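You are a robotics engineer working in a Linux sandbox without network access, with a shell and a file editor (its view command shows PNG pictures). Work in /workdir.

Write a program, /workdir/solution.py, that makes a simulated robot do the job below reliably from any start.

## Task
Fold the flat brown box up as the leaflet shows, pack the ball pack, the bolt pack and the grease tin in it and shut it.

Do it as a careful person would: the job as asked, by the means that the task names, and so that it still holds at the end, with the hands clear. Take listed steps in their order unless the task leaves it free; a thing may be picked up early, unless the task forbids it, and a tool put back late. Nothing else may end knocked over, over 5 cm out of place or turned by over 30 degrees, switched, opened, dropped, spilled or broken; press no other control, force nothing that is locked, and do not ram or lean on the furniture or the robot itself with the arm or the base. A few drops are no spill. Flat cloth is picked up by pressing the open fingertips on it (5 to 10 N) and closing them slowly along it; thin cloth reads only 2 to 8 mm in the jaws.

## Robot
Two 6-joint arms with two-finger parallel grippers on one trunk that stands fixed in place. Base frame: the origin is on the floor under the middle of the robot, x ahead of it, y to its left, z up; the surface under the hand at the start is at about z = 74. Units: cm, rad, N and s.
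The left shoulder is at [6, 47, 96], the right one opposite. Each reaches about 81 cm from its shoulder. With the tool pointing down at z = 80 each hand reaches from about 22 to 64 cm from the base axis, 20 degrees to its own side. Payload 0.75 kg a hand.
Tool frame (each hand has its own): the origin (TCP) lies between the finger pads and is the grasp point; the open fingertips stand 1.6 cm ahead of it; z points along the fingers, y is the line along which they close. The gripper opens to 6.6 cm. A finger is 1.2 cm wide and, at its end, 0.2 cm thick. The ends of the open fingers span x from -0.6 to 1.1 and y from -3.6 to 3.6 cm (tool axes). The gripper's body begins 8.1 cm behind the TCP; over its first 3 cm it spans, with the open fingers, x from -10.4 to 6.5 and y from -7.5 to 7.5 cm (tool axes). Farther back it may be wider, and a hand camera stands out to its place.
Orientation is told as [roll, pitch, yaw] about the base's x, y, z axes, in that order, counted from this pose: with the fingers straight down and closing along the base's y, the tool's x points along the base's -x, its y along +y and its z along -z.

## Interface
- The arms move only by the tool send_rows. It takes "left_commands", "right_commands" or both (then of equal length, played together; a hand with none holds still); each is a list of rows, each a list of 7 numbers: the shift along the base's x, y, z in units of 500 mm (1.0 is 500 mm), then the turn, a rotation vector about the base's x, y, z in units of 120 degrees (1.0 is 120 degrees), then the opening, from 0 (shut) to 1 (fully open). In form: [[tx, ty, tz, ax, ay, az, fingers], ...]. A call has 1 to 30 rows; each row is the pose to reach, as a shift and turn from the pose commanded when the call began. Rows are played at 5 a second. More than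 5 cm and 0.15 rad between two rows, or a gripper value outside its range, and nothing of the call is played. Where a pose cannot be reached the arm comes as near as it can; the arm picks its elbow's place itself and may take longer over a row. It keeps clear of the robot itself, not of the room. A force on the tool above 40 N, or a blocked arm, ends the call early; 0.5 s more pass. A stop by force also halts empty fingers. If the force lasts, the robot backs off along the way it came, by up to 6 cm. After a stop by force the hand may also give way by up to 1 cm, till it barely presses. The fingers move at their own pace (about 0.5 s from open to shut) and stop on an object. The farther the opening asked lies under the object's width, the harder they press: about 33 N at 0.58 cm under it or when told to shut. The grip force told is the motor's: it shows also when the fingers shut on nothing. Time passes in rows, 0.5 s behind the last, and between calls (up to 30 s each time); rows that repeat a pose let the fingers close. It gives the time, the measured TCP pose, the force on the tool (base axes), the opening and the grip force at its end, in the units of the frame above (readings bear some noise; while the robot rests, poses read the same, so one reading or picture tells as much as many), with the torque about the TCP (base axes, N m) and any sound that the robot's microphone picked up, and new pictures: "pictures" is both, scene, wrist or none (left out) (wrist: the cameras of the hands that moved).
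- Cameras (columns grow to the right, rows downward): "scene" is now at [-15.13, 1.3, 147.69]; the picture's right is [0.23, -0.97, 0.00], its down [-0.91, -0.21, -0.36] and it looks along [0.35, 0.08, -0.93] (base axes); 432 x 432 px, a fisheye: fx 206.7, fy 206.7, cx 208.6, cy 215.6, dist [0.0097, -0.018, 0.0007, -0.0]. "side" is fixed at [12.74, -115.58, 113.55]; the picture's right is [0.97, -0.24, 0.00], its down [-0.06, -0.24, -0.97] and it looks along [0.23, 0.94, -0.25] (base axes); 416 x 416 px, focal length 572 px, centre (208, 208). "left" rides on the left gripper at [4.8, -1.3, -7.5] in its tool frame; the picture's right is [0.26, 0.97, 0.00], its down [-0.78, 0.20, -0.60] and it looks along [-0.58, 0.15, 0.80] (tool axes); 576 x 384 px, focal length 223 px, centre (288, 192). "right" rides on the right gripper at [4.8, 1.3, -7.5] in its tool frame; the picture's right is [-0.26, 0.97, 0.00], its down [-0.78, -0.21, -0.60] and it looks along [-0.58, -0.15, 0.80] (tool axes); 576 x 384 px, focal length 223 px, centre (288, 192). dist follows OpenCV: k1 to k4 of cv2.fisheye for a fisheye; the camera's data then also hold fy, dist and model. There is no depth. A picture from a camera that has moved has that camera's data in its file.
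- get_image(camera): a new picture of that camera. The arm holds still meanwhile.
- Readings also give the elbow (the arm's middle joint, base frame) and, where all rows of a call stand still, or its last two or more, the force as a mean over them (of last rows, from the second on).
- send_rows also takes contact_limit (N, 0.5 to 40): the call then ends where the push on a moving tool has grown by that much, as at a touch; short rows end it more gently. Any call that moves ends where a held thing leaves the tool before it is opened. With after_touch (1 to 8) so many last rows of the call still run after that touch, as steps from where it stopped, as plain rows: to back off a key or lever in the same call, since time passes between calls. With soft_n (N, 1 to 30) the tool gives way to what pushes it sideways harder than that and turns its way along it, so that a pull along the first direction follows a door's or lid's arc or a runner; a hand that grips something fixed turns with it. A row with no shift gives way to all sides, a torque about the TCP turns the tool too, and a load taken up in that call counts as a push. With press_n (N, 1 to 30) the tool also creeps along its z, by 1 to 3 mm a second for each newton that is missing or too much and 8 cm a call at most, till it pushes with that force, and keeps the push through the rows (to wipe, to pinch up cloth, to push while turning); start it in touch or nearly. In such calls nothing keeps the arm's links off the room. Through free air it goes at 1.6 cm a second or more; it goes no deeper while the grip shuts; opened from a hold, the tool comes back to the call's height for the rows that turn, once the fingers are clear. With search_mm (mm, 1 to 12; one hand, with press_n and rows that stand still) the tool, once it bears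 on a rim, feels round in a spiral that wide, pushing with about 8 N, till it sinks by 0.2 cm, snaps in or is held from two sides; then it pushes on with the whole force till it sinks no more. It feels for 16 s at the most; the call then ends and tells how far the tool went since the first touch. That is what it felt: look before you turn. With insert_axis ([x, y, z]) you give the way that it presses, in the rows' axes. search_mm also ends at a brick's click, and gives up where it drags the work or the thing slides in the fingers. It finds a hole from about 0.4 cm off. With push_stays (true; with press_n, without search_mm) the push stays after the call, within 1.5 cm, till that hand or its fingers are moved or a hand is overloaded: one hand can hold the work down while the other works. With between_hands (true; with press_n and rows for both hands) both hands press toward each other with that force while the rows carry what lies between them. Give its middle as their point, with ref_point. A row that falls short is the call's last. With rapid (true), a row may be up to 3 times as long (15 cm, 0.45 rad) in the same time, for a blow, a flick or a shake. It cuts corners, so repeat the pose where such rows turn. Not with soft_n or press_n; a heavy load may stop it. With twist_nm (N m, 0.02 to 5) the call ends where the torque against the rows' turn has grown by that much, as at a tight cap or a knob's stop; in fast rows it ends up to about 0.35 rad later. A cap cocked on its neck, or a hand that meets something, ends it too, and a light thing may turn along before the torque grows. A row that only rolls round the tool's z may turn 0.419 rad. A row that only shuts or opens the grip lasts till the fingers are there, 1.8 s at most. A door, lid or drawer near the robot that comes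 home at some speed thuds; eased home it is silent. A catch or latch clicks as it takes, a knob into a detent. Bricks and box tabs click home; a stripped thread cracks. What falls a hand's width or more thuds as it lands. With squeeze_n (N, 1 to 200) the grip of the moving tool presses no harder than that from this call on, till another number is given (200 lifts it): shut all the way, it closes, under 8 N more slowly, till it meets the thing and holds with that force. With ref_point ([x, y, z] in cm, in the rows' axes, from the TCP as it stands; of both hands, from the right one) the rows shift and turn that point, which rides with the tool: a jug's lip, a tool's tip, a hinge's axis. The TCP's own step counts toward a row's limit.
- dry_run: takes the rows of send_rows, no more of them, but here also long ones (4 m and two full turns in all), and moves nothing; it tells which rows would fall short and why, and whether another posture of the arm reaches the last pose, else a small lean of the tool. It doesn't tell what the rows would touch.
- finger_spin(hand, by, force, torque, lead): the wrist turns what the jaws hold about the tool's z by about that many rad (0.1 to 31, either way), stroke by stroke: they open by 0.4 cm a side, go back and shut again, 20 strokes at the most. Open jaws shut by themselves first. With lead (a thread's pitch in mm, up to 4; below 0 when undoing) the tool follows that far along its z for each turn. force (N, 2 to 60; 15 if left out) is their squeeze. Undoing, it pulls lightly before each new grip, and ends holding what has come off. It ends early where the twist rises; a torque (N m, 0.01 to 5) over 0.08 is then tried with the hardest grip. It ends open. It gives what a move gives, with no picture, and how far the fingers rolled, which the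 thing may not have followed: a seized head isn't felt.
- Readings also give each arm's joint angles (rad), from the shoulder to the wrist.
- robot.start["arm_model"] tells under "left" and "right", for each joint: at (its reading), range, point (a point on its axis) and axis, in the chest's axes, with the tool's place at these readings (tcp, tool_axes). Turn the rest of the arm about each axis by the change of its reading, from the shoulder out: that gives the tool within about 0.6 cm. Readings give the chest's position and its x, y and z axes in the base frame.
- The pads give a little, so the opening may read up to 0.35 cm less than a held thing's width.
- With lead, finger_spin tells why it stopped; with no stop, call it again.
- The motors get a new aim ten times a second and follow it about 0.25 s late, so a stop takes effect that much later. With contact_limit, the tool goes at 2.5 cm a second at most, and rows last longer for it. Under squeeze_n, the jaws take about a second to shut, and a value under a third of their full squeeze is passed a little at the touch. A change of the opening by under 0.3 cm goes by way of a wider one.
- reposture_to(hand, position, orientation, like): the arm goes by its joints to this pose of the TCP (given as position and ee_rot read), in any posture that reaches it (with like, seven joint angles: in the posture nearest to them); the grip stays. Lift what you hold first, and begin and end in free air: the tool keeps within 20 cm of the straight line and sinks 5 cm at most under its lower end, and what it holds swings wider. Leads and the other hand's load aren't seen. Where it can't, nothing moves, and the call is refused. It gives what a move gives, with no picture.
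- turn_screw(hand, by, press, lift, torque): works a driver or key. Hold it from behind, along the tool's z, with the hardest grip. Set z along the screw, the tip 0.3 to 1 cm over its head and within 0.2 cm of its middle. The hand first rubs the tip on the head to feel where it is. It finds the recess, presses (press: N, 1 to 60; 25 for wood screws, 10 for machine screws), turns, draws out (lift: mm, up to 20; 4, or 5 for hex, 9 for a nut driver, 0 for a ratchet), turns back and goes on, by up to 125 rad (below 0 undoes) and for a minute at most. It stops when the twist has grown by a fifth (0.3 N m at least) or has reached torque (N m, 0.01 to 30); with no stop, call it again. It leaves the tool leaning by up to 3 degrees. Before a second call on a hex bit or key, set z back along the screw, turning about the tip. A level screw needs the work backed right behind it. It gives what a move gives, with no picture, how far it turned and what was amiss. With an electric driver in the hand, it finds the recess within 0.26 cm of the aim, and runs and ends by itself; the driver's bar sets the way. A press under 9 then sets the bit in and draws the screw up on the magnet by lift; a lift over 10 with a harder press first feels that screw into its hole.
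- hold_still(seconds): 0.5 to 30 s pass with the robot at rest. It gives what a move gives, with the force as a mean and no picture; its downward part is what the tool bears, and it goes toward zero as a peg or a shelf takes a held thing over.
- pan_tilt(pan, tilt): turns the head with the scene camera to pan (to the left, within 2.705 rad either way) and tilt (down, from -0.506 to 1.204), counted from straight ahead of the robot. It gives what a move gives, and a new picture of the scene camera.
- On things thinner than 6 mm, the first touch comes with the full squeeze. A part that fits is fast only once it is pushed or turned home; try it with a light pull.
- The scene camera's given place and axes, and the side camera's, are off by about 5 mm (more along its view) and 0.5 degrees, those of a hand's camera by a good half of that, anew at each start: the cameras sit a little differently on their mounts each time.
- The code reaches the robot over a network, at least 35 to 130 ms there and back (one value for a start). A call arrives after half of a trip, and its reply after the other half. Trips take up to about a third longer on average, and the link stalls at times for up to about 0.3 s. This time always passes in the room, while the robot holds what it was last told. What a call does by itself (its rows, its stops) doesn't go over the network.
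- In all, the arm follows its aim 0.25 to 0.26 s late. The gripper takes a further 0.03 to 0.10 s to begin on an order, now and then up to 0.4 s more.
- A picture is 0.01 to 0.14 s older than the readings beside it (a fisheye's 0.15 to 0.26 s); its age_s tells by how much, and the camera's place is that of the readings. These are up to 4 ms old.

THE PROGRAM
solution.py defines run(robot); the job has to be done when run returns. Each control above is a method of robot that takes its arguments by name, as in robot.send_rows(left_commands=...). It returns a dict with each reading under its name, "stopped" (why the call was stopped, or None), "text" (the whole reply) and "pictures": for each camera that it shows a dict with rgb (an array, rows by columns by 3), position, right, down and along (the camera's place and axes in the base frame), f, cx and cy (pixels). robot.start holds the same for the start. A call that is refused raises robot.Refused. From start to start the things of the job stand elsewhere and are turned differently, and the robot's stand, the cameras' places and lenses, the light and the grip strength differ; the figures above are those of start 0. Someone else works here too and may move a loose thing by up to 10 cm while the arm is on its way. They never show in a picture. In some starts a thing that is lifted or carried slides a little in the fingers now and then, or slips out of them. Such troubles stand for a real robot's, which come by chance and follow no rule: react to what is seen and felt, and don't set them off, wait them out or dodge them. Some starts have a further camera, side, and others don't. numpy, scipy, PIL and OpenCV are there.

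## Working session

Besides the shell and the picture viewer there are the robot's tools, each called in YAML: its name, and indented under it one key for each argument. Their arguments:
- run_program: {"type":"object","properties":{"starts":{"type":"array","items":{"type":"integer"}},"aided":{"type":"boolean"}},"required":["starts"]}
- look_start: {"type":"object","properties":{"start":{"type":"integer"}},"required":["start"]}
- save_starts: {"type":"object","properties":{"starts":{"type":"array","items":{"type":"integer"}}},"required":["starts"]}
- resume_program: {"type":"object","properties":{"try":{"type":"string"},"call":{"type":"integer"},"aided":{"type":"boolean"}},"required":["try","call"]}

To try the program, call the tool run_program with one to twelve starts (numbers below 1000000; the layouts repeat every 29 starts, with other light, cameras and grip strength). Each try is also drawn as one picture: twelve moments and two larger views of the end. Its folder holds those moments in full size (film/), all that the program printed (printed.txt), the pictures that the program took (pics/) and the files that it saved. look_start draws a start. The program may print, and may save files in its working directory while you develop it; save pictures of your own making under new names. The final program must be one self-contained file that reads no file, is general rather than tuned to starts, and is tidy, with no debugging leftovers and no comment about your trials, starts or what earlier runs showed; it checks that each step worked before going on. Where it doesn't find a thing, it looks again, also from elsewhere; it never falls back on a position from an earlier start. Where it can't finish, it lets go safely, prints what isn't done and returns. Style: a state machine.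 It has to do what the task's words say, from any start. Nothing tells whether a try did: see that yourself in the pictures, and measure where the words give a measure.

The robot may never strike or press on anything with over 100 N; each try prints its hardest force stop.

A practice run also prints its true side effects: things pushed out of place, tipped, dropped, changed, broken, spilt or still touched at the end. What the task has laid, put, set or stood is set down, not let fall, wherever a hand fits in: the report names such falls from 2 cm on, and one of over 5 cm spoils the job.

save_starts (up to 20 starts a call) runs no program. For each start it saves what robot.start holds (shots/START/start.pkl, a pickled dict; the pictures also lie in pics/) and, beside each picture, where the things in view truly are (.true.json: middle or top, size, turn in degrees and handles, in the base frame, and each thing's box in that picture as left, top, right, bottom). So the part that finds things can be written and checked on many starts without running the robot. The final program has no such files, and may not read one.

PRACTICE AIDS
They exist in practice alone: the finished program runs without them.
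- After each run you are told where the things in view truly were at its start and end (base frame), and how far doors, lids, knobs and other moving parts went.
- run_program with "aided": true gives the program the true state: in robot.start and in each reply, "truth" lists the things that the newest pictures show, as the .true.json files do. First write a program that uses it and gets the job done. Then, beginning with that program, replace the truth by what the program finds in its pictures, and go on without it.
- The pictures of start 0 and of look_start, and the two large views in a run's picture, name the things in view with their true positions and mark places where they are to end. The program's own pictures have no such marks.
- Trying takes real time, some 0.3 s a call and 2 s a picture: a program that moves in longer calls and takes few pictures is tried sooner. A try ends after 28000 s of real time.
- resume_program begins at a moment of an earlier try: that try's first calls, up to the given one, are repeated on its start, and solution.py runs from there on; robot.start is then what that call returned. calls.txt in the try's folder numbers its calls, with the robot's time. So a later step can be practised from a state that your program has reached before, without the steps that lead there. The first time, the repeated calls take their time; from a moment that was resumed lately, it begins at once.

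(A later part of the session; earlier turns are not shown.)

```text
truly, parts that move: flat brown box right side turns from 90 (shut) to 0 (open) degrees: -0 at the start, -0 to 155.1 on the way, 89.7 at the end; flat brown box front wall turns from 90 (shut) to 0 (open) degrees: -0 at the start, -0.2 to 90.5 on the way, 89.5 at the end; flat brown box back wall turns from 90 (shut) to 0 (open) degrees: -0 at the start, -1 to 90.5 on the way, 90.4 at the end; flat brown box right front ear turns from 90 (shut) to 0 (open) degrees: -0 at the start, -59.8 to 145.1 on the way, 89.6 at the end; flat brown box right back ear turns from 90 (shut) to 0 (open) degrees: 0 at the start, -59.7 to 145.4 on the way, 90 at the end; flat brown box wall top turns from 90 (shut) to 0 (open) degrees: -0 at the start, -0.3 to 97.7 on the way, 88.7 at the end; flat brown box left side turns from 90 (shut) to 0 (open) degrees: -0 at the start, -0 to 158.7 on the way, 89.7 at the end; flat brown box inner wall turns from 90 (shut) to 0 (open) degrees: -0 at the start, -0 to 109.5 on the way, 90.5 at the end
The box is folded, packed and shut.

start 198: the program ran to its end; ended at 719 s after 358 calls; force stops 0; side effects: none; picture: runs/077_start198/film.png
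truly, at the start (base frame, cm): flat brown box middle [29.1, -10.4, 74.1], turned 178.0 degrees; ball pack middle [37.6, 21.3, 75.0], turned -36.0 degrees; flat brown box inside top [29.1, -10.6, 74.3], turned 178.0 degrees; bolt pack middle [28.4, 16.9, 75.0], turned 145.0 degrees; grease tin middle [48.0, 25.9, 75.0], turned -176.0 degrees; flat brown box left side middle [40.4, -10.9, 74.1], turned to -0.0 degrees (shut 90.0, open 0.0); flat brown box front wall middle [29.5, 0.4, 74.1], turned to -0.0 degrees (shut 90.0, open 0.0); flat brown box left front ear middle [40.8, -0.1, 74.1], turned to -0.0 degrees (shut 90.0, open 0.0); flat brown box wall top middle [29.6, 3.4, 74.1], turned to -0.0 degrees (shut 90.0, open 0.0); flat brown box inner wall middle [29.7, 6.3, 74.1], turned to -0.0 degrees (shut 90.0, open 0.0); flat brown box back wall middle [28.6, -21.3, 74.1], turned to -0.0 degrees (shut 90.0, open 0.0); flat brown box left back ear middle [39.9, -21.6, 74.1], turned to 0.0 degrees (shut 90.0, open 0.0); leaflet middle [59.7, -14.0, 87.3], turned -90.0 degrees; glue stick middle [65.0, 16.0, 78.8], turned -90.0 degrees; flat brown box lid middle [28.2, -31.5, 74.1], turned to 0.0 degrees (shut 90.0, open 0.0); flat brown box left lid wing middle [38.4, -32.3, 74.1], turned to 0.0 degrees (shut 90.0, open 0.0)
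truly, at the end (base frame, cm): flat brown box middle [37.9, -3.4, 74.1], turned -173.0 degrees; ball pack middle [34.9, -0.7, 75.3], turned -85.0 degrees; flat brown box inside top [37.9, -3.6, 74.3], turned -173.0 degrees; bolt pack middle [41.0, -0.2, 75.3], turned 95.0 degrees; grease tin middle [38.6, -6.6, 75.3], turned -171.0 degrees; flat brown box wall top middle [36.9, 4.4, 79.5], turned to 89.2 degrees (shut 90.0, open 0.0); flat brown box front wall middle [36.9, 4.7, 76.8], turned to 89.5 degrees (shut 90.0, open 0.0); flat brown box left front ear middle [42.6, 5.1, 76.8], turned to 89.6 degrees (shut 90.0, open 0.0); flat brown box inner wall middle [37.0, 4.0, 76.8], turned to 90.0 degrees (shut 90.0, open 0.0); flat brown box back wall middle [38.9, -11.5, 76.8], turned to 90.4 degrees (shut 90.0, open 0.0); flat brown box lid flap middle [37.0, 3.7, 76.6], turned to 88.2 degrees (shut 90.0, open 0.0); masking tape middle [62.0, 29.0, 75.2], turned -90.0 degrees; flat brown box left back ear middle [44.6, -10.4, 76.8], turned to 90.0 degrees (shut 90.0, open 0.0); stapler arm middle [63.5, -49.1, 78.1], turned to -0.0 degrees (shut 0.0, open 9.0); leaflet middle [59.8, -14.0, 87.3], turned -90.0 degrees; glue stick middle [65.0, 16.0, 78.8], turned -90.0 degrees
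truly, parts that move: flat brown box left side turns from 90 (shut) to 0 (open) degrees: -0 at the start, -0 to 158.1 on the way, 89.6 at the end; flat brown box front wall turns from 90 (shut) to 0 (open) degrees: -0 at the start, -0.9 to 90.5 on the way, 89.5 at the end; flat brown box left front ear turns from 90 (shut) to 0 (open) degrees: -0 at the start, -69 to 146 on the way, 89.6 at the end; flat brown box wall top turns from 90 (shut) to 0 (open) degrees: -0 at the start, -0.2 to 96.7 on the way, 89.2 at the end; flat brown box inner wall turns from 90 (shut) to 0 (open) degrees: -0 at the start, -0 to 108.3 on the way, 90 at the end; flat brown box back wall turns from 90 (shut) to 0 (open) degrees: -0 at the start, -2 to 90.5 on the way, 90.4 at the end; flat brown box left back ear turns from 90 (shut) to 0 (open) degrees: 0 at the start, -68.6 to 144.7 on the way, 90 at the end; flat brown box lid turns from 90 (shut) to 0 (open) degrees: 0 at the start, -4.6 to 92 on the way, 92 at the end
The box is folded, packed and shut.

start 201: the program ran to its end; ended at 703 s after 359 calls; force stops 0; side effects: none; picture: runs/077_start201/film.png
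truly, at the start (base frame, cm): flat brown box middle [39.2, -19.1, 74.1], turned -167.0 degrees; ball pack middle [30.9, 19.4, 75.0], turned 7.0 degrees; flat brown box inside top [39.3, -19.3, 74.3], turned -167.0 degrees; bolt pack middle [48.7, 10.9, 75.0], turned -26.0 degrees; grease tin middle [48.8, 1.8, 75.0], turned -12.0 degrees; flat brown box back wall middle [41.7, -29.6, 74.1], turned to -0.0 degrees (shut 90.0, open 0.0); flat brown box right back ear middle [30.7, -32.2, 74.1], turned to 0.0 degrees (shut 90.0, open 0.0); flat brown box right side middle [28.2, -21.7, 74.1], turned to 0.0 degrees (shut 90.0, open 0.0); flat brown box left back ear middle [52.7, -26.9, 74.1], turned to 0.0 degrees (shut 90.0, open 0.0); flat brown box left side middle [50.2, -16.5, 74.1], turned to -0.0 degrees (shut 90.0, open 0.0); flat brown box lid middle [44.1, -39.6, 74.1], turned to 0.0 degrees (shut 90.0, open 0.0); flat brown box inner wall middle [35.3, -2.8, 74.1], turned to -0.0 degrees (shut 90.0, open 0.0); flat brown box front wall middle [36.7, -8.6, 74.1], turned to -0.0 degrees (shut 90.0, open 0.0); flat brown box right lid wing middle [34.2, -42.3, 74.1], turned to 0.0 degrees (shut 90.0, open 0.0); flat brown box right front ear middle [25.7, -11.2, 74.1], turned to -0.0 degrees (shut 90.0, open 0.0); flat brown box wall top middle [36.0, -5.6, 74.1], turned to -0.0 degrees (shut 90.0, open 0.0)
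truly, at the end (base frame, cm): flat brown box middle [38.1, -3.7, 74.1], turned -173.0 degrees; ball pack middle [35.1, -1.1, 75.3], turned -85.0 degrees; flat brown box inside top [38.1, -3.9, 74.3], turned -173.0 degrees; bolt pack middle [41.1, -0.7, 75.3], turned -86.0 degrees; grease tin middle [38.5, -7.3, 75.3], turned -38.0 degrees; flat brown box wall top middle [37.2, 4.1, 79.5], turned to 88.1 degrees (shut 90.0, open 0.0); flat brown box front wall middle [37.2, 4.4, 76.8], turned to 89.5 degrees (shut 90.0, open 0.0); flat brown box right back ear middle [33.3, -12.1, 76.8], turned to 90.0 degrees (shut 90.0, open 0.0); flat brown box left front ear middle [42.9, 4.7, 76.8], turned to 89.6 degrees (shut 90.0, open 0.0); flat brown box back wall middle [39.0, -11.8, 76.8], turned to 90.5 degrees (shut 90.0, open 0.0); flat brown box inner wall middle [37.2, 3.7, 76.9], turned to 91.1 degrees (shut 90.0, open 0.0); flat brown box lid flap middle [37.3, 3.4, 76.6], turned to 88.2 degrees (shut 90.0, open 0.0); flat brown box right front ear middle [31.5, 3.4, 76.8], turned to 89.6 degrees (shut 90.0, open 0.0); flat brown box left back ear middle [44.7, -10.8, 76.8], turned to 90.0 degrees (shut 90.0, open 0.0); flat brown box lid middle [38.1, -4.1, 79.1], turned to 92.0 degrees (shut 90.0, open 0.0); leaflet middle [69.7, -24.0, 87.3], turned -90.0 degrees
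truly, parts that move: flat brown box back wall turns from 90 (shut) to 0 (open) degrees: -0 at the start, -1.4 to 90.5 on the way, 90.5 at the end; flat brown box right back ear turns from 90 (shut) to 0 (open) degrees: 0 at the start, -53.5 to 144.6 on the way, 90 at the end; flat brown box right side turns from 90 (shut) to 0 (open) degrees: 0 at the start, 0 to 153.2 on the way, 89.5 at the end; flat brown box left back ear turns from 90 (shut) to 0 (open) degrees: 0 at the start, -68.4 to 146.2 on the way, 90 at the end; flat brown box left side turns from 90 (shut) to 0 (open) degrees: -0 at the start, -0 to 158.4 on the way, 89.5 at the end; flat brown box lid turns from 90 (shut) to 0 (open) degrees: 0 at the start, -5.4 to 92 on the way, 92 at the end; flat brown box inner wall turns from 90 (shut) to 0 (open) degrees: -0 at the start, -0 to 109.3 on the way, 91.1 at the end; flat brown box front wall turns from 90 (shut) to 0 (open) degrees: -0 at the start, -0 to 90.5 on the way, 89.5 at the end
The box is folded, packed and shut.

start 174: the program ran to its end; ended at 707 s after 349 calls; force stops 0; side effects: none; picture: runs/077_start174/film.png
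truly, at the start (base frame, cm): flat brown box middle [39.0, -2.7, 74.1], turned 152.0 degrees; ball pack middle [36.6, 17.8, 75.0], turned -179.0 degrees; flat brown box inside top [38.9, -2.8, 74.3], turned 152.0 degrees; bolt pack middle [42.8, 33.6, 75.0], turned -44.0 degrees; grease tin middle [50.2, 20.5, 75.0], turned -164.0 degrees; flat brown box right back ear middle [24.0, -6.9, 74.1], turned to 0.0 degrees (shut 90.0, open 0.0); flat brown box right side middle [29.0, 2.7, 74.1], turned to -0.0 degrees (shut 90.0, open 0.0); flat brown box back wall middle [33.9, -12.2, 74.1], turned to -0.0 degrees (shut 90.0, open 0.0); flat brown box right lid wing middle [19.9, -16.8, 74.1], turned to 0.0 degrees (shut 90.0, open 0.0); flat brown box lid middle [29.1, -21.3, 74.1], turned to -0.0 degrees (shut 90.0, open 0.0); flat brown box right front ear middle [34.1, 12.1, 74.1], turned to -0.0 degrees (shut 90.0, open 0.0); flat brown box front wall middle [44.1, 6.9, 74.1], turned to -0.0 degrees (shut 90.0, open 0.0); flat brown box left back ear middle [44.0, -17.5, 74.1], turned to 0.0 degrees (shut 90.0, open 0.0); flat brown box left side middle [49.0, -8.0, 74.1], turned to -0.0 degrees (shut 90.0, open 0.0); flat brown box wall top middle [45.5, 9.5, 74.1], turned to -0.0 degrees (shut 90.0, open 0.0); flat brown box inner wall middle [46.9, 12.1, 74.1], turned to -0.0 degrees (shut 90.0, open 0.0)
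truly, at the end (base frame, cm): flat brown box middle [38.6, -3.2, 74.1], turned -172.0 degrees; ball pack middle [35.6, -0.8, 75.3], turned 98.0 degrees; flat brown box inside top [38.7, -3.3, 74.3], turned -172.0 degrees; bolt pack middle [41.6, 0.1, 75.3], turned -83.0 degrees; grease tin middle [39.1, -6.9, 75.3], turned -156.0 degrees; flat brown box wall top middle [37.5, 4.6, 79.5], turned to 88.6 degrees (shut 90.0, open 0.0); flat brown box front wall middle [37.5, 5.0, 76.8], turned to 89.5 degrees (shut 90.0, open 0.0); flat brown box left front ear middle [43.2, 5.4, 76.8], turned to 89.6 degrees (shut 90.0, open 0.0); flat brown box inner wall middle [37.6, 4.2, 76.9], turned to 90.6 degrees (shut 90.0, open 0.0); flat brown box right back ear middle [34.0, -11.7, 76.8], turned to 90.0 degrees (shut 90.0, open 0.0); flat brown box lid flap middle [37.6, 3.9, 76.6], turned to 88.2 degrees (shut 90.0, open 0.0); flat brown box right front ear middle [31.9, 3.8, 76.8], turned to 89.6 degrees (shut 90.0, open 0.0); flat brown box back wall middle [39.8, -11.2, 76.8], turned to 90.5 degrees (shut 90.0, open 0.0); flat brown box left back ear middle [45.4, -10.1, 76.8], turned to 90.0 degrees (shut 90.0, open 0.0); flat brown box lid middle [38.7, -3.6, 79.1], turned to 92.0 degrees (shut 90.0, open 0.0); flat brown box right lid wing middle [30.5, -4.5, 77.1], turned to 88.0 degrees (shut 90.0, open 0.0)
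truly, parts that move: flat brown box right back ear turns from 90 (shut) to 0 (open) degrees: 0 at the start, -62.7 to 145.1 on the way, 90 at the end; flat brown box right side turns from 90 (shut) to 0 (open) degrees: -0 at the start, -0 to 156 on the way, 89.7 at the end; flat brown box back wall turns from 90 (shut) to 0 (open) degrees: -0 at the start, -1.3 to 90.5 on the way, 90.5 at the end; flat brown box right lid wing turns from 90 (shut) to 0 (open) degrees: 0 at the start, 0 to 116.8 on the way, 88 at the end; flat brown box lid turns from 90 (shut) to 0 (open) degrees: -0 at the start, -3.2 to 92 on the way, 92 at the end; flat brown box right front ear turns from 90 (shut) to 0 (open) degrees: -0 at the start, -62.7 to 144.7 on the way, 89.6 at the end; flat brown box front wall turns from 90 (shut) to 0 (open) degrees: -0 at the start, -1.2 to 90.5 on the way, 89.5 at the end; flat brown box left back ear turns from 90 (shut) to 0 (open) degrees: 0 at the start, -66.7 to 145.5 on the way, 90 at the end
The box is folded, packed and shut.

start 176: the program ran to its end; ended at 678 s after 343 calls; force stops 0; side effects: none; picture: runs/077_start176/film.png
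truly, at the start (base frame, cm): flat brown box middle [40.1, -5.7, 74.1], turned -174.0 degrees; ball pack middle [46.1, 25.2, 75.0], turned -84.0 degrees; flat brown box inside top [40.1, -5.9, 74.3], turned -174.0 degrees; bolt pack middle [58.5, 23.0, 75.0], turned -61.0 degrees; grease tin middle [33.4, 19.5, 75.0], turned -3.0 degrees; flat brown box right side middle [28.9, -6.8, 74.1], turned to -0.0 degrees (shut 90.0, open 0.0); flat brown box right back ear middle [29.9, -17.5, 74.1], turned to 0.0 degrees (shut 90.0, open 0.0); flat brown box back wall middle [41.2, -16.5, 74.1], turned to -0.0 degrees (shut 90.0, open 0.0); flat brown box right front ear middle [27.8, 3.9, 74.1], turned to -0.0 degrees (shut 90.0, open 0.0); flat brown box front wall middle [39.1, 5.1, 74.1], turned to -0.0 degrees (shut 90.0, open 0.0); flat brown box wall top middle [38.8, 8.1, 74.1], turned to -0.0 degrees (shut 90.0, open 0.0); flat brown box left side middle [51.4, -4.6, 74.1], turned to -0.0 degrees (shut 90.0, open 0.0); flat brown box inner wall middle [38.5, 11.0, 74.1], turned to -0.0 degrees (shut 90.0, open 0.0); flat brown box left back ear middle [52.4, -15.3, 74.1], turned to 0.0 degrees (shut 90.0, open 0.0); flat brown box right lid wing middle [32.1, -28.1, 74.1], turned to 0.0 degrees (shut 90.0, open 0.0); flat brown box lid middle [42.2, -26.7, 74.1], turned to 0.0 degrees (shut 90.0, open 0.0)
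truly, at the end (base frame, cm): flat brown box middle [38.3, -3.7, 74.1], turned -174.0 degrees; ball pack middle [35.4, -1.5, 75.3], turned -83.0 degrees; flat brown box inside top [38.3, -3.9, 74.3], turned -174.0 degrees; bolt pack middle [41.1, -0.8, 75.3], turned -85.0 degrees; grease tin middle [38.7, -7.5, 75.3], turned -2.0 degrees; flat brown box wall top middle [37.5, 4.1, 79.5], turned to 89.2 degrees (shut 90.0, open 0.0); flat brown box front wall middle [37.5, 4.5, 76.8], turned to 89.5 degrees (shut 90.0, open 0.0); flat brown box right back ear middle [33.4, -12.0, 76.8], turned to 90.0 degrees (shut 90.0, open 0.0); flat brown box inner wall middle [37.6, 3.8, 76.8], turned to 90.0 degrees (shut 90.0, open 0.0); flat brown box left front ear middle [43.2, 4.7, 76.8], turned to 89.6 degrees (shut 90.0, open 0.0); flat brown box back wall middle [39.1, -11.8, 76.8], turned to 90.5 degrees (shut 90.0, open 0.0); flat brown box right front ear middle [31.8, 3.6, 76.8], turned to 89.6 degrees (shut 90.0, open 0.0); flat brown box lid flap middle [37.6, 3.4, 76.6], turned to 88.2 degrees (shut 90.0, open 0.0); flat brown box left back ear middle [44.8, -10.9, 76.8], turned to 90.0 degrees (shut 90.0, open 0.0); flat brown box lid middle [38.3, -4.1, 79.1], turned to 92.0 degrees (shut 90.0, open 0.0); flat brown box right lid wing middle [30.1, -4.7, 77.1], turned to 88.0 degrees (shut 90.0, open 0.0)
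truly, parts that move: flat brown box right side turns from 90 (shut) to 0 (open) degrees: -0 at the start, -0 to 152.6 on the way, 89.6 at the end; flat brown box right back ear turns from 90 (shut) to 0 (open) degrees: 0 at the start, -51.2 to 144.9 on the way, 90 at the end; flat brown box back wall turns from 90 (shut) to 0 (open) degrees: -0 at the start, -1.4 to 90.5 on the way, 90.5 at the end; flat brown box right front ear turns from 90 (shut) to 0 (open) degrees: -0 at the start, -51.2 to 144.7 on the way, 89.6 at the end; flat brown box front wall turns from 90 (shut) to 0 (open) degrees: -0 at the start, -0 to 90.5 on the way, 89.5 at the end; flat brown box wall top turns from 90 (shut) to 0 (open) degrees: -0 at the start, -0.2 to 97.2 on the way, 89.2 at the end; flat brown box left side turns from 90 (shut) to 0 (open) degrees: -0 at the start, -0 to 158.3 on the way, 89.9 at the end; flat brown box inner wall turns from 90 (shut) to 0 (open) degrees: -0 at the start, -0 to 108.4 on the way, 90 at the end
The box is folded, packed and shut.

start 178: the program ran to its end; ended at 724 s after 365 calls; force stops 0; side effects: none; picture: runs/077_start178/film.png
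truly, at the start (base frame, cm): flat brown box middle [36.9, -10.9, 74.1], turned 172.0 degrees; ball pack middle [32.3, 12.2, 75.0], turned -5.0 degrees; flat brown box inside top [36.8, -11.1, 74.3], turned 172.0 degrees; bolt pack middle [45.7, 21.0, 75.0], turned -79.0 degrees; grease tin middle [52.1, 8.5, 75.0], turned 5.0 degrees; flat brown box back wall middle [35.4, -21.6, 74.1], turned to -0.0 degrees (shut 90.0, open 0.0); flat brown box right back ear middle [24.2, -20.0, 74.1], turned to 0.0 degrees (shut 90.0, open 0.0); flat brown box right side middle [25.7, -9.3, 74.1], turned to -0.0 degrees (shut 90.0, open 0.0); flat brown box inner wall middle [39.2, 5.7, 74.1], turned to -0.0 degrees (shut 90.0, open 0.0); flat brown box lid middle [33.9, -31.8, 74.1], turned to 0.0 degrees (shut 90.0, open 0.0); flat brown box left back ear middle [46.6, -23.1, 74.1], turned to 0.0 degrees (shut 90.0, open 0.0); flat brown box right lid wing middle [23.7, -30.7, 74.1], turned to 0.0 degrees (shut 90.0, open 0.0); flat brown box left side middle [48.1, -12.5, 74.1], turned to -0.0 degrees (shut 90.0, open 0.0); flat brown box front wall middle [38.4, -0.2, 74.1], turned to -0.0 degrees (shut 90.0, open 0.0); flat brown box wall top middle [38.8, 2.8, 74.1], turned to -0.0 degrees (shut 90.0, open 0.0); flat brown box right front ear middle [27.2, 1.3, 74.1], turned to -0.0 degrees (shut 90.0, open 0.0)
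truly, at the end (base frame, cm): flat brown box middle [39.2, -3.1, 74.1], turned -176.0 degrees; ball pack middle [36.2, -0.5, 75.3], turned -86.0 degrees; flat brown box inside top [39.2, -3.3, 74.3], turned -176.0 degrees; bolt pack middle [42.1, -0.1, 75.3], turned -87.0 degrees; grease tin middle [39.6, -6.6, 75.3], turned 17.0 degrees; flat brown box wall top middle [38.6, 4.7, 79.5], turned to 87.5 degrees (shut 90.0, open 0.0); flat brown box front wall middle [38.6, 5.1, 76.8], turned to 89.5 degrees (shut 90.0, open 0.0); flat brown box inner wall middle [38.6, 4.3, 76.9], turned to 91.7 degrees (shut 90.0, open 0.0); flat brown box left front ear middle [44.3, 5.1, 76.8], turned to 89.6 degrees (shut 90.0, open 0.0); flat brown box right back ear middle [34.0, -11.3, 76.8], turned to 91.2 degrees (shut 90.0, open 0.0); flat brown box right front ear middle [32.9, 4.3, 76.8], turned to 89.6 degrees (shut 90.0, open 0.0); flat brown box back wall middle [39.8, -11.2, 76.8], turned to 90.5 degrees (shut 90.0, open 0.0); flat brown box lid flap middle [38.6, 4.0, 76.6], turned to 88.3 degrees (shut 90.0, open 0.0); flat brown box left back ear middle [45.5, -10.4, 76.8], turned to 91.2 degrees (shut 90.0, open 0.0); leaflet middle [64.7, -19.0, 87.3], turned -90.0 degrees; masking tape middle [67.0, 24.0, 75.2], turned -90.0 degrees
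truly, parts that move: flat brown box back wall turns from 90 (shut) to 0 (open) degrees: -0 at the start, -2.2 to 90.5 on the way, 90.5 at the end; flat brown box right back ear turns from 90 (shut) to 0 (open) degrees: 0 at the start, -55.2 to 144.8 on the way, 91.2 at the end; flat brown box right side turns from 90 (shut) to 0 (open) degrees: -0 at the start, -0 to 153.7 on the way, 89.6 at the end; flat brown box inner wall turns from 90 (shut) to 0 (open) degrees: -0 at the start, -0 to 109.5 on the way, 91.7 at the end; flat brown box lid turns from 90 (shut) to 0 (open) degrees: 0 at the start, -4.4 to 92 on the way, 92 at the end; flat brown box left back ear turns from 90 (shut) to 0 (open) degrees: 0 at the start, -67.3 to 144 on the way, 91.2 at the end; flat brown box right lid wing turns from 90 (shut) to 0 (open) degrees: 0 at the start, 0 to 116 on the way, 88 at the end; flat brown box left side turns from 90 (shut) to 0 (open) degrees: -0 at the start, -0 to 158.5 on the way, 89.6 at the end
The box is folded, packed and shut.

start 181: the program ran to its end; ended at 698 s after 349 calls; force stops 0; side effects: none; picture: runs/077_start181/film.png
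truly, at the start (base frame, cm): flat brown box middle [44.0, -11.6, 74.1], turned -177.0 degrees; ball pack middle [36.9, 14.0, 75.0], turned -167.0 degrees; flat brown box inside top [44.0, -11.8, 74.3], turned -177.0 degrees; bolt pack middle [49.2, 21.2, 75.0], turned 132.0 degrees; grease tin middle [59.3, 20.9, 75.0], turned 164.0 degrees; flat brown box right side middle [32.7, -12.2, 74.1], turned to 0.0 degrees (shut 90.0, open 0.0); flat brown box right back ear middle [33.2, -22.9, 74.1], turned to 0.0 degrees (shut 90.0, open 0.0); flat brown box back wall middle [44.5, -22.4, 74.1], turned to -0.0 degrees (shut 90.0, open 0.0); flat brown box right front ear middle [32.1, -1.4, 74.1], turned to -0.0 degrees (shut 90.0, open 0.0); flat brown box front wall middle [43.4, -0.8, 74.1], turned to -0.0 degrees (shut 90.0, open 0.0); flat brown box right lid wing middle [34.8, -33.5, 74.1], turned to 0.0 degrees (shut 90.0, open 0.0); flat brown box lid middle [45.0, -32.7, 74.1], turned to 0.0 degrees (shut 90.0, open 0.0); flat brown box left side middle [55.3, -11.0, 74.1], turned to -0.0 degrees (shut 90.0, open 0.0); flat brown box left back ear middle [55.8, -21.8, 74.1], turned to 0.0 degrees (shut 90.0, open 0.0); flat brown box wall top middle [43.3, 2.2, 74.1], turned to -0.0 degrees (shut 90.0, open 0.0); flat brown box inner wall middle [43.1, 5.2, 74.1], turned to -0.0 degrees (shut 90.0, open 0.0)
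truly, at the end (base frame, cm): flat brown box middle [38.8, -3.4, 74.1], turned -175.0 degrees; ball pack middle [35.5, -0.9, 75.3], turned 95.0 degrees; flat brown box inside top [38.8, -3.6, 74.3], turned -175.0 degrees; bolt pack middle [41.7, -0.1, 75.3], turned 95.0 degrees; grease tin middle [39.0, -6.9, 75.3], turned 140.0 degrees; flat brown box wall top middle [38.0, 4.4, 79.5], turned to 88.0 degrees (shut 90.0, open 0.0); flat brown box front wall middle [38.0, 4.7, 76.8], turned to 89.5 degrees (shut 90.0, open 0.0); flat brown box inner wall middle [38.1, 4.0, 76.9], turned to 91.2 degrees (shut 90.0, open 0.0); flat brown box left front ear middle [43.7, 4.9, 76.8], turned to 89.6 degrees (shut 90.0, open 0.0); flat brown box lid flap middle [38.1, 3.7, 76.6], turned to 88.2 degrees (shut 90.0, open 0.0); flat brown box right front ear middle [32.3, 3.9, 76.8], turned to 89.6 degrees (shut 90.0, open 0.0); flat brown box right back ear middle [33.8, -11.7, 76.8], turned to 90.0 degrees (shut 90.0, open 0.0); flat brown box back wall middle [39.5, -11.5, 76.8], turned to 90.5 degrees (shut 90.0, open 0.0); flat brown box left back ear middle [45.2, -10.7, 76.8], turned to 90.0 degrees (shut 90.0, open 0.0); flat brown box lid middle [38.8, -3.9, 79.1], turned to 92.0 degrees (shut 90.0, open 0.0); flat brown box left lid wing middle [47.0, -2.9, 77.1], turned to 88.1 degrees (shut 90.0, open 0.0)
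truly, parts that move: flat brown box right side turns from 90 (shut) to 0 (open) degrees: 0 at the start, -0.3 to 152.4 on the way, 89.5 at the end; flat brown box right back ear turns from 90 (shut) to 0 (open) degrees: 0 at the start, -50.7 to 144.8 on the way, 90 at the end; flat brown box back wall turns from 90 (shut) to 0 (open) degrees: -0 at the start, -1.6 to 90.5 on the way, 90.5 at the end; flat brown box right front ear turns from 90 (shut) to 0 (open) degrees: -0 at the start, -50.7 to 144.2 on the way, 89.6 at the end; flat brown box front wall turns from 90 (shut) to 0 (open) degrees: -0 at the start, -0.4 to 90.5 on the way, 89.5 at the end; flat brown box right lid wing turns from 90 (shut) to 0 (open) degrees: 0 at the start, 0 to 116.8 on the way, 88 at the end; flat brown box lid turns from 90 (shut) to 0 (open) degrees: 0 at the start, -3.2 to 92 on the way, 92 at the end; flat brown box left side turns from 90 (shut) to 0 (open) degrees: -0 at the start, -0 to 157.8 on the way, 89.8 at the end
The box is folded, packed and shut.

start 183: the program ran to its end; ended at 739 s after 389 calls; force stops 0; side effects: none; picture: runs/077_start183/film.png
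truly, at the start (base frame, cm): flat brown box middle [38.0, -3.5, 74.1], turned 160.0 degrees; ball pack middle [28.5, 35.3, 75.0], turned 146.0 degrees; flat brown box inside top [37.9, -3.6, 74.3], turned 160.0 degrees; bolt pack middle [51.1, 26.3, 75.0], turned 105.0 degrees; grease tin middle [29.0, 19.8, 75.0], turned -34.0 degrees; flat brown box right side middle [27.3, 0.4, 74.1], turned to -0.0 degrees (shut 90.0, open 0.0); flat brown box right front ear middle [31.0, 10.5, 74.1], turned to -0.0 degrees (shut 90.0, open 0.0); flat brown box right back ear middle [23.7, -9.7, 74.1], turned to 0.0 degrees (shut 90.0, open 0.0); flat brown box front wall middle [41.7, 6.7, 74.1], turned to -0.0 degrees (shut 90.0, open 0.0); flat brown box wall top middle [42.7, 9.5, 74.1], turned to -0.0 degrees (shut 90.0, open 0.0); flat brown box back wall middle [34.3, -13.6, 74.1], turned to -0.0 degrees (shut 90.0, open 0.0); flat brown box inner wall middle [43.7, 12.3, 74.1], turned to -0.0 degrees (shut 90.0, open 0.0); flat brown box left side middle [48.6, -7.3, 74.1], turned to -0.0 degrees (shut 90.0, open 0.0); flat brown box right lid wing middle [21.0, -20.1, 74.1], turned to 0.0 degrees (shut 90.0, open 0.0); flat brown box left front ear middle [52.3, 2.8, 74.1], turned to -0.0 degrees (shut 90.0, open 0.0); flat brown box left back ear middle [44.9, -17.4, 74.1], turned to 0.0 degrees (shut 90.0, open 0.0)
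truly, at the end (base frame, cm): flat brown box middle [38.8, -3.9, 74.1], turned -175.0 degrees; ball pack middle [35.8, -1.4, 75.3], turned 95.0 degrees; flat brown box inside top [38.8, -4.1, 74.3], turned -175.0 degrees; bolt pack middle [41.9, -1.0, 75.3], turned 94.0 degrees; grease tin middle [39.3, -7.5, 75.3], turned -30.0 degrees; flat brown box wall top middle [38.1, 3.9, 79.5], turned to 88.4 degrees (shut 90.0, open 0.0); flat brown box right back ear middle [33.8, -12.3, 76.8], turned to 90.0 degrees (shut 90.0, open 0.0); flat brown box front wall middle [38.0, 4.2, 76.8], turned to 89.5 degrees (shut 90.0, open 0.0); flat brown box back wall middle [39.6, -12.0, 76.8], turned to 90.4 degrees (shut 90.0, open 0.0); flat brown box inner wall middle [38.1, 3.5, 76.9], turned to 90.8 degrees (shut 90.0, open 0.0); flat brown box left front ear middle [43.8, 4.4, 76.8], turned to 89.6 degrees (shut 90.0, open 0.0); flat brown box right front ear middle [32.4, 3.3, 76.8], turned to 89.6 degrees (shut 90.0, open 0.0); flat brown box lid flap middle [38.1, 3.2, 76.6], turned to 88.2 degrees (shut 90.0, open 0.0); flat brown box left back ear middle [45.3, -11.2, 76.8], turned to 90.0 degrees (shut 90.0, open 0.0); stapler arm middle [68.5, -39.1, 78.1], turned to -0.0 degrees (shut 0.0, open 9.0); flat brown box lid middle [38.9, -4.4, 79.1], turned to 92.0 degrees (shut 90.0, open 0.0)
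truly, parts that move: flat brown box right side turns from 90 (shut) to 0 (open) degrees: -0 at the start, -0 to 154.1 on the way, 89.5 at the end; flat brown box right front ear turns from 90 (shut) to 0 (open) degrees: -0 at the start, -56.4 to 144.3 on the way, 89.6 at the end; flat brown box right back ear turns from 90 (shut) to 0 (open) degrees: 0 at the start, -56.4 to 144.4 on the way, 90 at the end; flat brown box front wall turns from 90 (shut) to 0 (open) degrees: -0 at the start, -0.5 to 90.5 on the way, 89.5 at the end; flat brown box wall top turns from 90 (shut) to 0 (open) degrees: -0 at the start, -1 to 97.1 on the way, 88.4 at the end; flat brown box back wall turns from 90 (shut) to 0 (open) degrees: -0 at the start, -1.4 to 90.5 on the way, 90.4 at the end; flat brown box inner wall turns from 90 (shut) to 0 (open) degrees: -0 at the start, -0 to 109 on the way, 90.8 at the end; flat brown box left side turns from 90 (shut) to 0 (open) degrees: -0 at the start, -0 to 157.8 on the way, 89.6 at the end
The box is folded, packed and shut.

start 187: the program ran to its end; ended at 696 s after 353 calls; force stops 0; side effects: none; picture: runs/077_start187/film.png
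truly, at the start (base frame, cm): flat brown box middle [44.3, -8.2, 74.1], turned -166.0 degrees; ball pack middle [34.7, 23.8, 75.0], turned -27.0 degrees; flat brown box inside top [44.3, -8.3, 74.3], turned -166.0 degrees; bolt pack middle [55.9, 14.5, 75.0], turned 144.0 degrees; grease tin middle [59.9, 22.9, 75.0], turned 67.0 degrees; flat brown box inner wall middle [40.1, 8.1, 74.1], turned to -0.0 degrees (shut 90.0, open 0.0); flat brown box wall top middle [40.9, 5.2, 74.1], turned to -0.0 degrees (shut 90.0, open 0.0); flat brown box front wall middle [41.6, 2.3, 74.1], turned to -0.0 degrees (shut 90.0, open 0.0); flat brown box right side middle [33.3, -11.0, 74.1], turned to 0.0 degrees (shut 90.0, open 0.0); flat brown box right front ear middle [30.7, -0.5, 74.1], turned to -0.0 degrees (shut 90.0, open 0.0); flat brown box left front ear middle [52.6, 5.0, 74.1], turned to -0.0 degrees (shut 90.0, open 0.0); flat brown box right back ear middle [36.0, -21.4, 74.1], turned to 0.0 degrees (shut 90.0, open 0.0); flat brown box back wall middle [46.9, -18.7, 74.1], turned to -0.0 degrees (shut 90.0, open 0.0); flat brown box right lid wing middle [39.6, -31.5, 74.1], turned to 0.0 degrees (shut 90.0, open 0.0); flat brown box left side middle [55.2, -5.4, 74.1], turned to -0.0 degrees (shut 90.0, open 0.0); flat brown box lid middle [49.5, -28.6, 74.1], turned to 0.0 degrees (shut 90.0, open 0.0)
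truly, at the end (base frame, cm): flat brown box middle [38.1, -3.0, 74.1], turned -171.0 degrees; ball pack middle [34.7, -0.7, 75.3], turned -83.0 degrees; flat brown box inside top [38.1, -3.2, 74.3], turned -171.0 degrees; bolt pack middle [40.7, 0.3, 75.3], turned 99.0 degrees; grease tin middle [38.5, -6.6, 75.3], turned 45.0 degrees; flat brown box wall top middle [36.9, 4.8, 79.5], turned to 86.6 degrees (shut 90.0, open 0.0); flat brown box front wall middle [36.9, 5.1, 76.8], turned to 89.5 degrees (shut 90.0, open 0.0); flat brown box left front ear middle [42.6, 5.6, 76.8], turned to 89.6 degrees (shut 90.0, open 0.0); flat brown box inner wall middle [37.0, 4.4, 76.9], turned to 92.6 degrees (shut 90.0, open 0.0); flat brown box lid flap middle [37.0, 4.1, 76.6], turned to 88.2 degrees (shut 90.0, open 0.0); flat brown box right back ear middle [33.6, -11.6, 76.8], turned to 90.0 degrees (shut 90.0, open 0.0); flat brown box right front ear middle [31.3, 3.9, 76.8], turned to 89.6 degrees (shut 90.0, open 0.0); flat brown box back wall middle [39.3, -11.0, 76.8], turned to 90.5 degrees (shut 90.0, open 0.0); flat brown box left back ear middle [44.9, -9.9, 76.8], turned to 90.0 degrees (shut 90.0, open 0.0); flat brown box lid middle [38.2, -3.4, 79.1], turned to 92.0 degrees (shut 90.0, open 0.0); flat brown box left lid wing middle [46.3, -2.0, 77.1], turned to 88.0 degrees (shut 90.0, open 0.0)
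truly, parts that move: flat brown box inner wall turns from 90 (shut) to 0 (open) degrees: -0 at the start, -0 to 109.5 on the way, 92.6 at the end; flat brown box wall top turns from 90 (shut) to 0 (open) degrees: -0 at the start, -0.3 to 96.8 on the way, 86.6 at the end; flat brown box front wall turns from 90 (shut) to 0 (open) degrees: -0 at the start, -1 to 90.5 on the way, 89.5 at the end; flat brown box right side turns from 90 (shut) to 0 (open) degrees: 0 at the start, -0.4 to 152.6 on the way, 89.5 at the end; flat brown box right front ear turns from 90 (shut) to 0 (open) degrees: -0 at the start, -51.4 to 144.6 on the way, 89.6 at the end; flat brown box left front ear turns from 90 (shut) to 0 (open) degrees: -0 at the start, -69 to 145.6 on the way, 89.6 at the end; flat brown box right back ear turns from 90 (shut) to 0 (open) degrees: 0 at the start, -51.3 to 144.9 on the way, 90 at the end; flat brown box back wall turns from 90 (shut) to 0 (open) degrees: -0 at the start, -1.6 to 90.5 on the way, 90.5 at the end
The box is folded, packed and shut.

start 192: the program ran to its end; ended at 697 s after 345 calls; force stops 0; side effects: none; picture: runs/077_start192/film.png
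truly, at the start (base frame, cm): flat brown box middle [45.2, -8.1, 74.1], turned -172.0 degrees; ball pack middle [33.9, 22.5, 75.0], turned -77.0 degrees; flat brown box inside top [45.2, -8.3, 74.3], turned -172.0 degrees; bolt pack middle [39.7, 14.8, 75.0], turned -101.0 degrees; grease tin middle [61.4, 27.2, 75.0], turned 112.0 degrees; flat brown box right side middle [34.0, -9.7, 74.1], turned to -0.0 degrees (shut 90.0, open 0.0); flat brown box right front ear middle [32.5, 1.0, 74.1], turned to -0.0 degrees (shut 90.0, open 0.0); flat brown box right back ear middle [35.5, -20.3, 74.1], turned to 0.0 degrees (shut 90.0, open 0.0); flat brown box front wall middle [43.7, 2.6, 74.1], turned to -0.0 degrees (shut 90.0, open 0.0); flat brown box back wall middle [46.7, -18.8, 74.1], turned to -0.0 degrees (shut 90.0, open 0.0); flat brown box wall top middle [43.2, 5.6, 74.1], turned to -0.0 degrees (shut 90.0, open 0.0); flat brown box inner wall middle [42.8, 8.5, 74.1], turned to -0.0 degrees (shut 90.0, open 0.0); flat brown box right lid wing middle [38.1, -30.8, 74.1], turned to 0.0 degrees (shut 90.0, open 0.0); flat brown box left side middle [56.4, -6.5, 74.1], turned to -0.0 degrees (shut 90.0, open 0.0); flat brown box lid middle [48.2, -29.0, 74.1], turned to 0.0 degrees (shut 90.0, open 0.0); flat brown box left front ear middle [54.9, 4.2, 74.1], turned to -0.0 degrees (shut 90.0, open 0.0)
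truly, at the end (base frame, cm): flat brown box middle [37.7, -3.7, 74.1], turned -174.0 degrees; ball pack middle [34.7, -0.8, 75.3], turned -85.0 degrees; flat brown box inside top [37.7, -3.9, 74.3], turned -174.0 degrees; bolt pack middle [40.6, -0.5, 75.3], turned -85.0 degrees; grease tin middle [38.3, -6.9, 75.3], turned 88.0 degrees; flat brown box wall top middle [36.9, 4.1, 79.5], turned to 88.3 degrees (shut 90.0, open 0.0); flat brown box front wall middle [36.9, 4.4, 76.8], turned to 89.5 degrees (shut 90.0, open 0.0); flat brown box left front ear middle [42.6, 4.6, 76.8], turned to 89.6 degrees (shut 90.0, open 0.0); flat brown box right back ear middle [32.7, -12.1, 76.8], turned to 90.0 degrees (shut 90.0, open 0.0); flat brown box inner wall middle [36.9, 3.7, 76.9], turned to 91.0 degrees (shut 90.0, open 0.0); flat brown box back wall middle [38.5, -11.8, 76.8], turned to 90.5 degrees (shut 90.0, open 0.0); flat brown box lid flap middle [37.0, 3.4, 76.6], turned to 88.2 degrees (shut 90.0, open 0.0); flat brown box right front ear middle [31.2, 3.5, 76.8], turned to 89.6 degrees (shut 90.0, open 0.0); flat brown box left back ear middle [44.1, -10.9, 76.8], turned to 90.0 degrees (shut 90.0, open 0.0); flat brown box lid middle [37.7, -4.2, 79.1], turned to 92.0 degrees (shut 90.0, open 0.0); flat brown box right lid wing middle [29.4, -4.7, 77.1], turned to 88.0 degrees (shut 90.0, open 0.0)
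truly, parts that move: flat brown box right side turns from 90 (shut) to 0 (open) degrees: -0 at the start, -2.8 to 153.4 on the way, 89.5 at the end; flat brown box right front ear turns from 90 (shut) to 0 (open) degrees: -0 at the start, -53.9 to 145 on the way, 89.6 at the end; flat brown box right back ear turns from 90 (shut) to 0 (open) degrees: 0 at the start, -53.9 to 144.9 on the way, 90 at the end; flat brown box front wall turns from 90 (shut) to 0 (open) degrees: -0 at the start, -1.4 to 90.5 on the way, 89.5 at the end; flat brown box back wall turns from 90 (shut) to 0 (open) degrees: -0 at the start, -1.3 to 90.5 on the way, 90.5 at the end; flat brown box wall top turns from 90 (shut) to 0 (open) degrees: -0 at the start, -0.2 to 97.1 on the way, 88.3 at the end; flat brown box inner wall turns from 90 (shut) to 0 (open) degrees: -0 at the start, -0 to 108.5 on the way, 91 at the end; flat brown box right lid wing turns from 90 (shut) to 0 (open) degrees: 0 at the start, 0 to 116.2 on the way, 88 at the end
The box is folded, packed and shut.
```

```bash
cd /workdir && md5sum solution.py keep/solution_077.py && wc -l solution.py && ls runs | tail -15 && ls runs/077_start194
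```

```text
070c368b1d18ec51422e62d71bdfefed  solution.py
070c368b1d18ec51422e62d71bdfefed  keep/solution_077.py
1640 solution.py
076_start168
076_start169
076_start172
077_start174
077_start176
077_start178
077_start181
077_start183
077_start187
077_start192
077_start194
077_start195
077_start197
077_start198
077_start201
calls.txt
film
film.png
pics
printed.txt
solution.py
```

View /workdir/runs/077_start194/film.png

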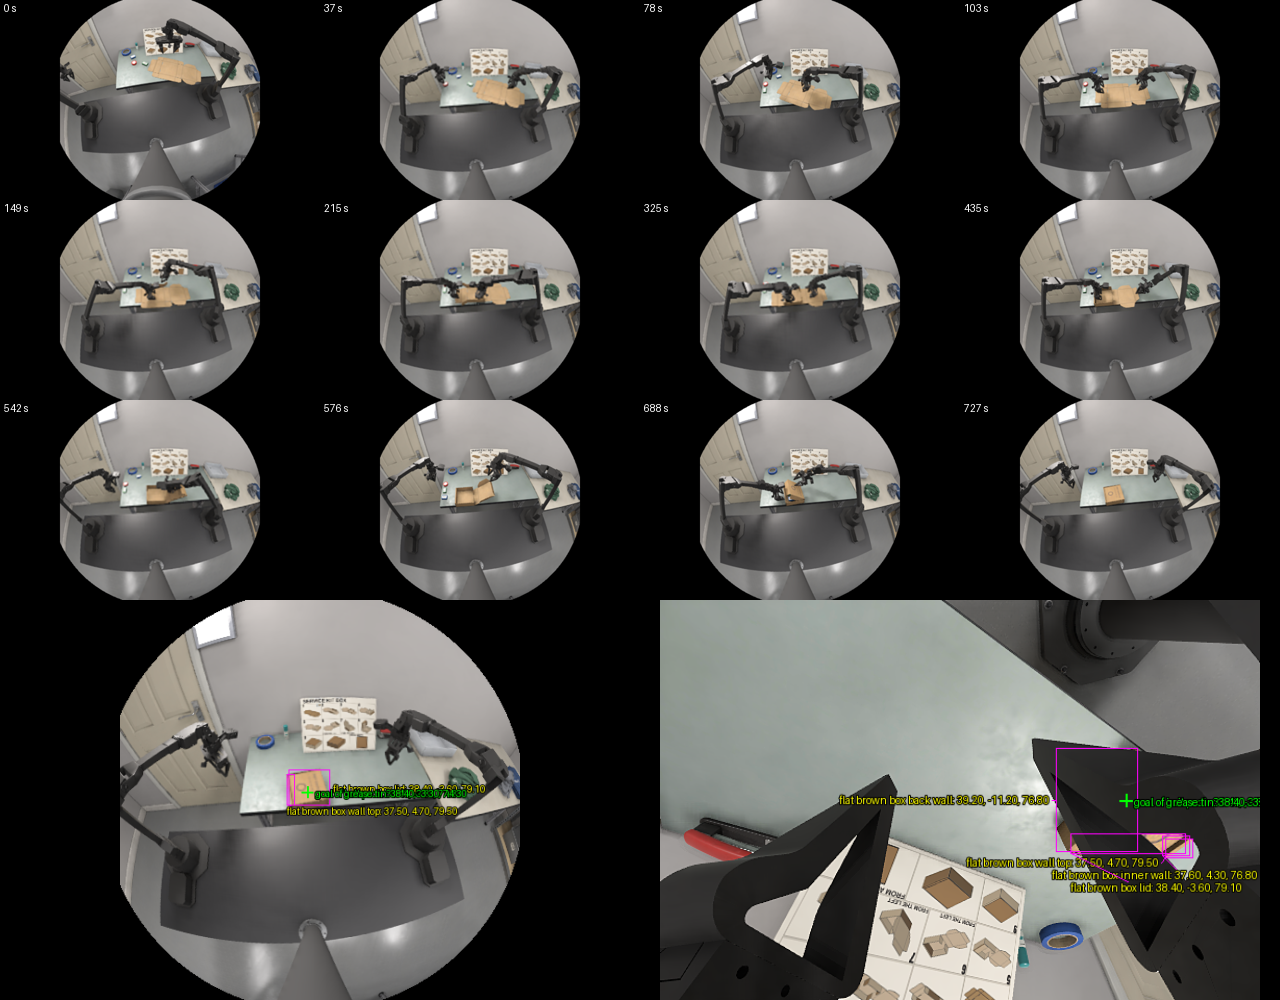

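```bash
cd /workdir && for d in runs/077_*; do echo "== $d $(md5sum < $d/solution.py | cut -c1-8)"; tail -n 6 $d/printed.txt; done; grep -nE "truth|open\(|pickle|np\.load|imread|imwrite|savez|TODO|DEBUG" solution.py
```

```text
== runs/077_start174 070c368b
The box is folded, packed and shut.
== runs/077_start176 070c368b
The box is folded, packed and shut.
== runs/077_start178 070c368b
The box is folded, packed and shut.
== runs/077_start181 070c368b
The box is folded, packed and shut.
== runs/077_start183 070c368b
The box is folded, packed and shut.
== runs/077_start187 070c368b
The box is folded, packed and shut.
== runs/077_start192 070c368b
The box is folded, packed and shut.
== runs/077_start194 070c368b
The box is folded, packed and shut.
== runs/077_start195 070c368b
The box is folded, packed and shut.
== runs/077_start197 070c368b
The box is folded, packed and shut.
== runs/077_start198 070c368b
The box is folded, packed and shut.
== runs/077_start201 070c368b
The box is folded, packed and shut.
```

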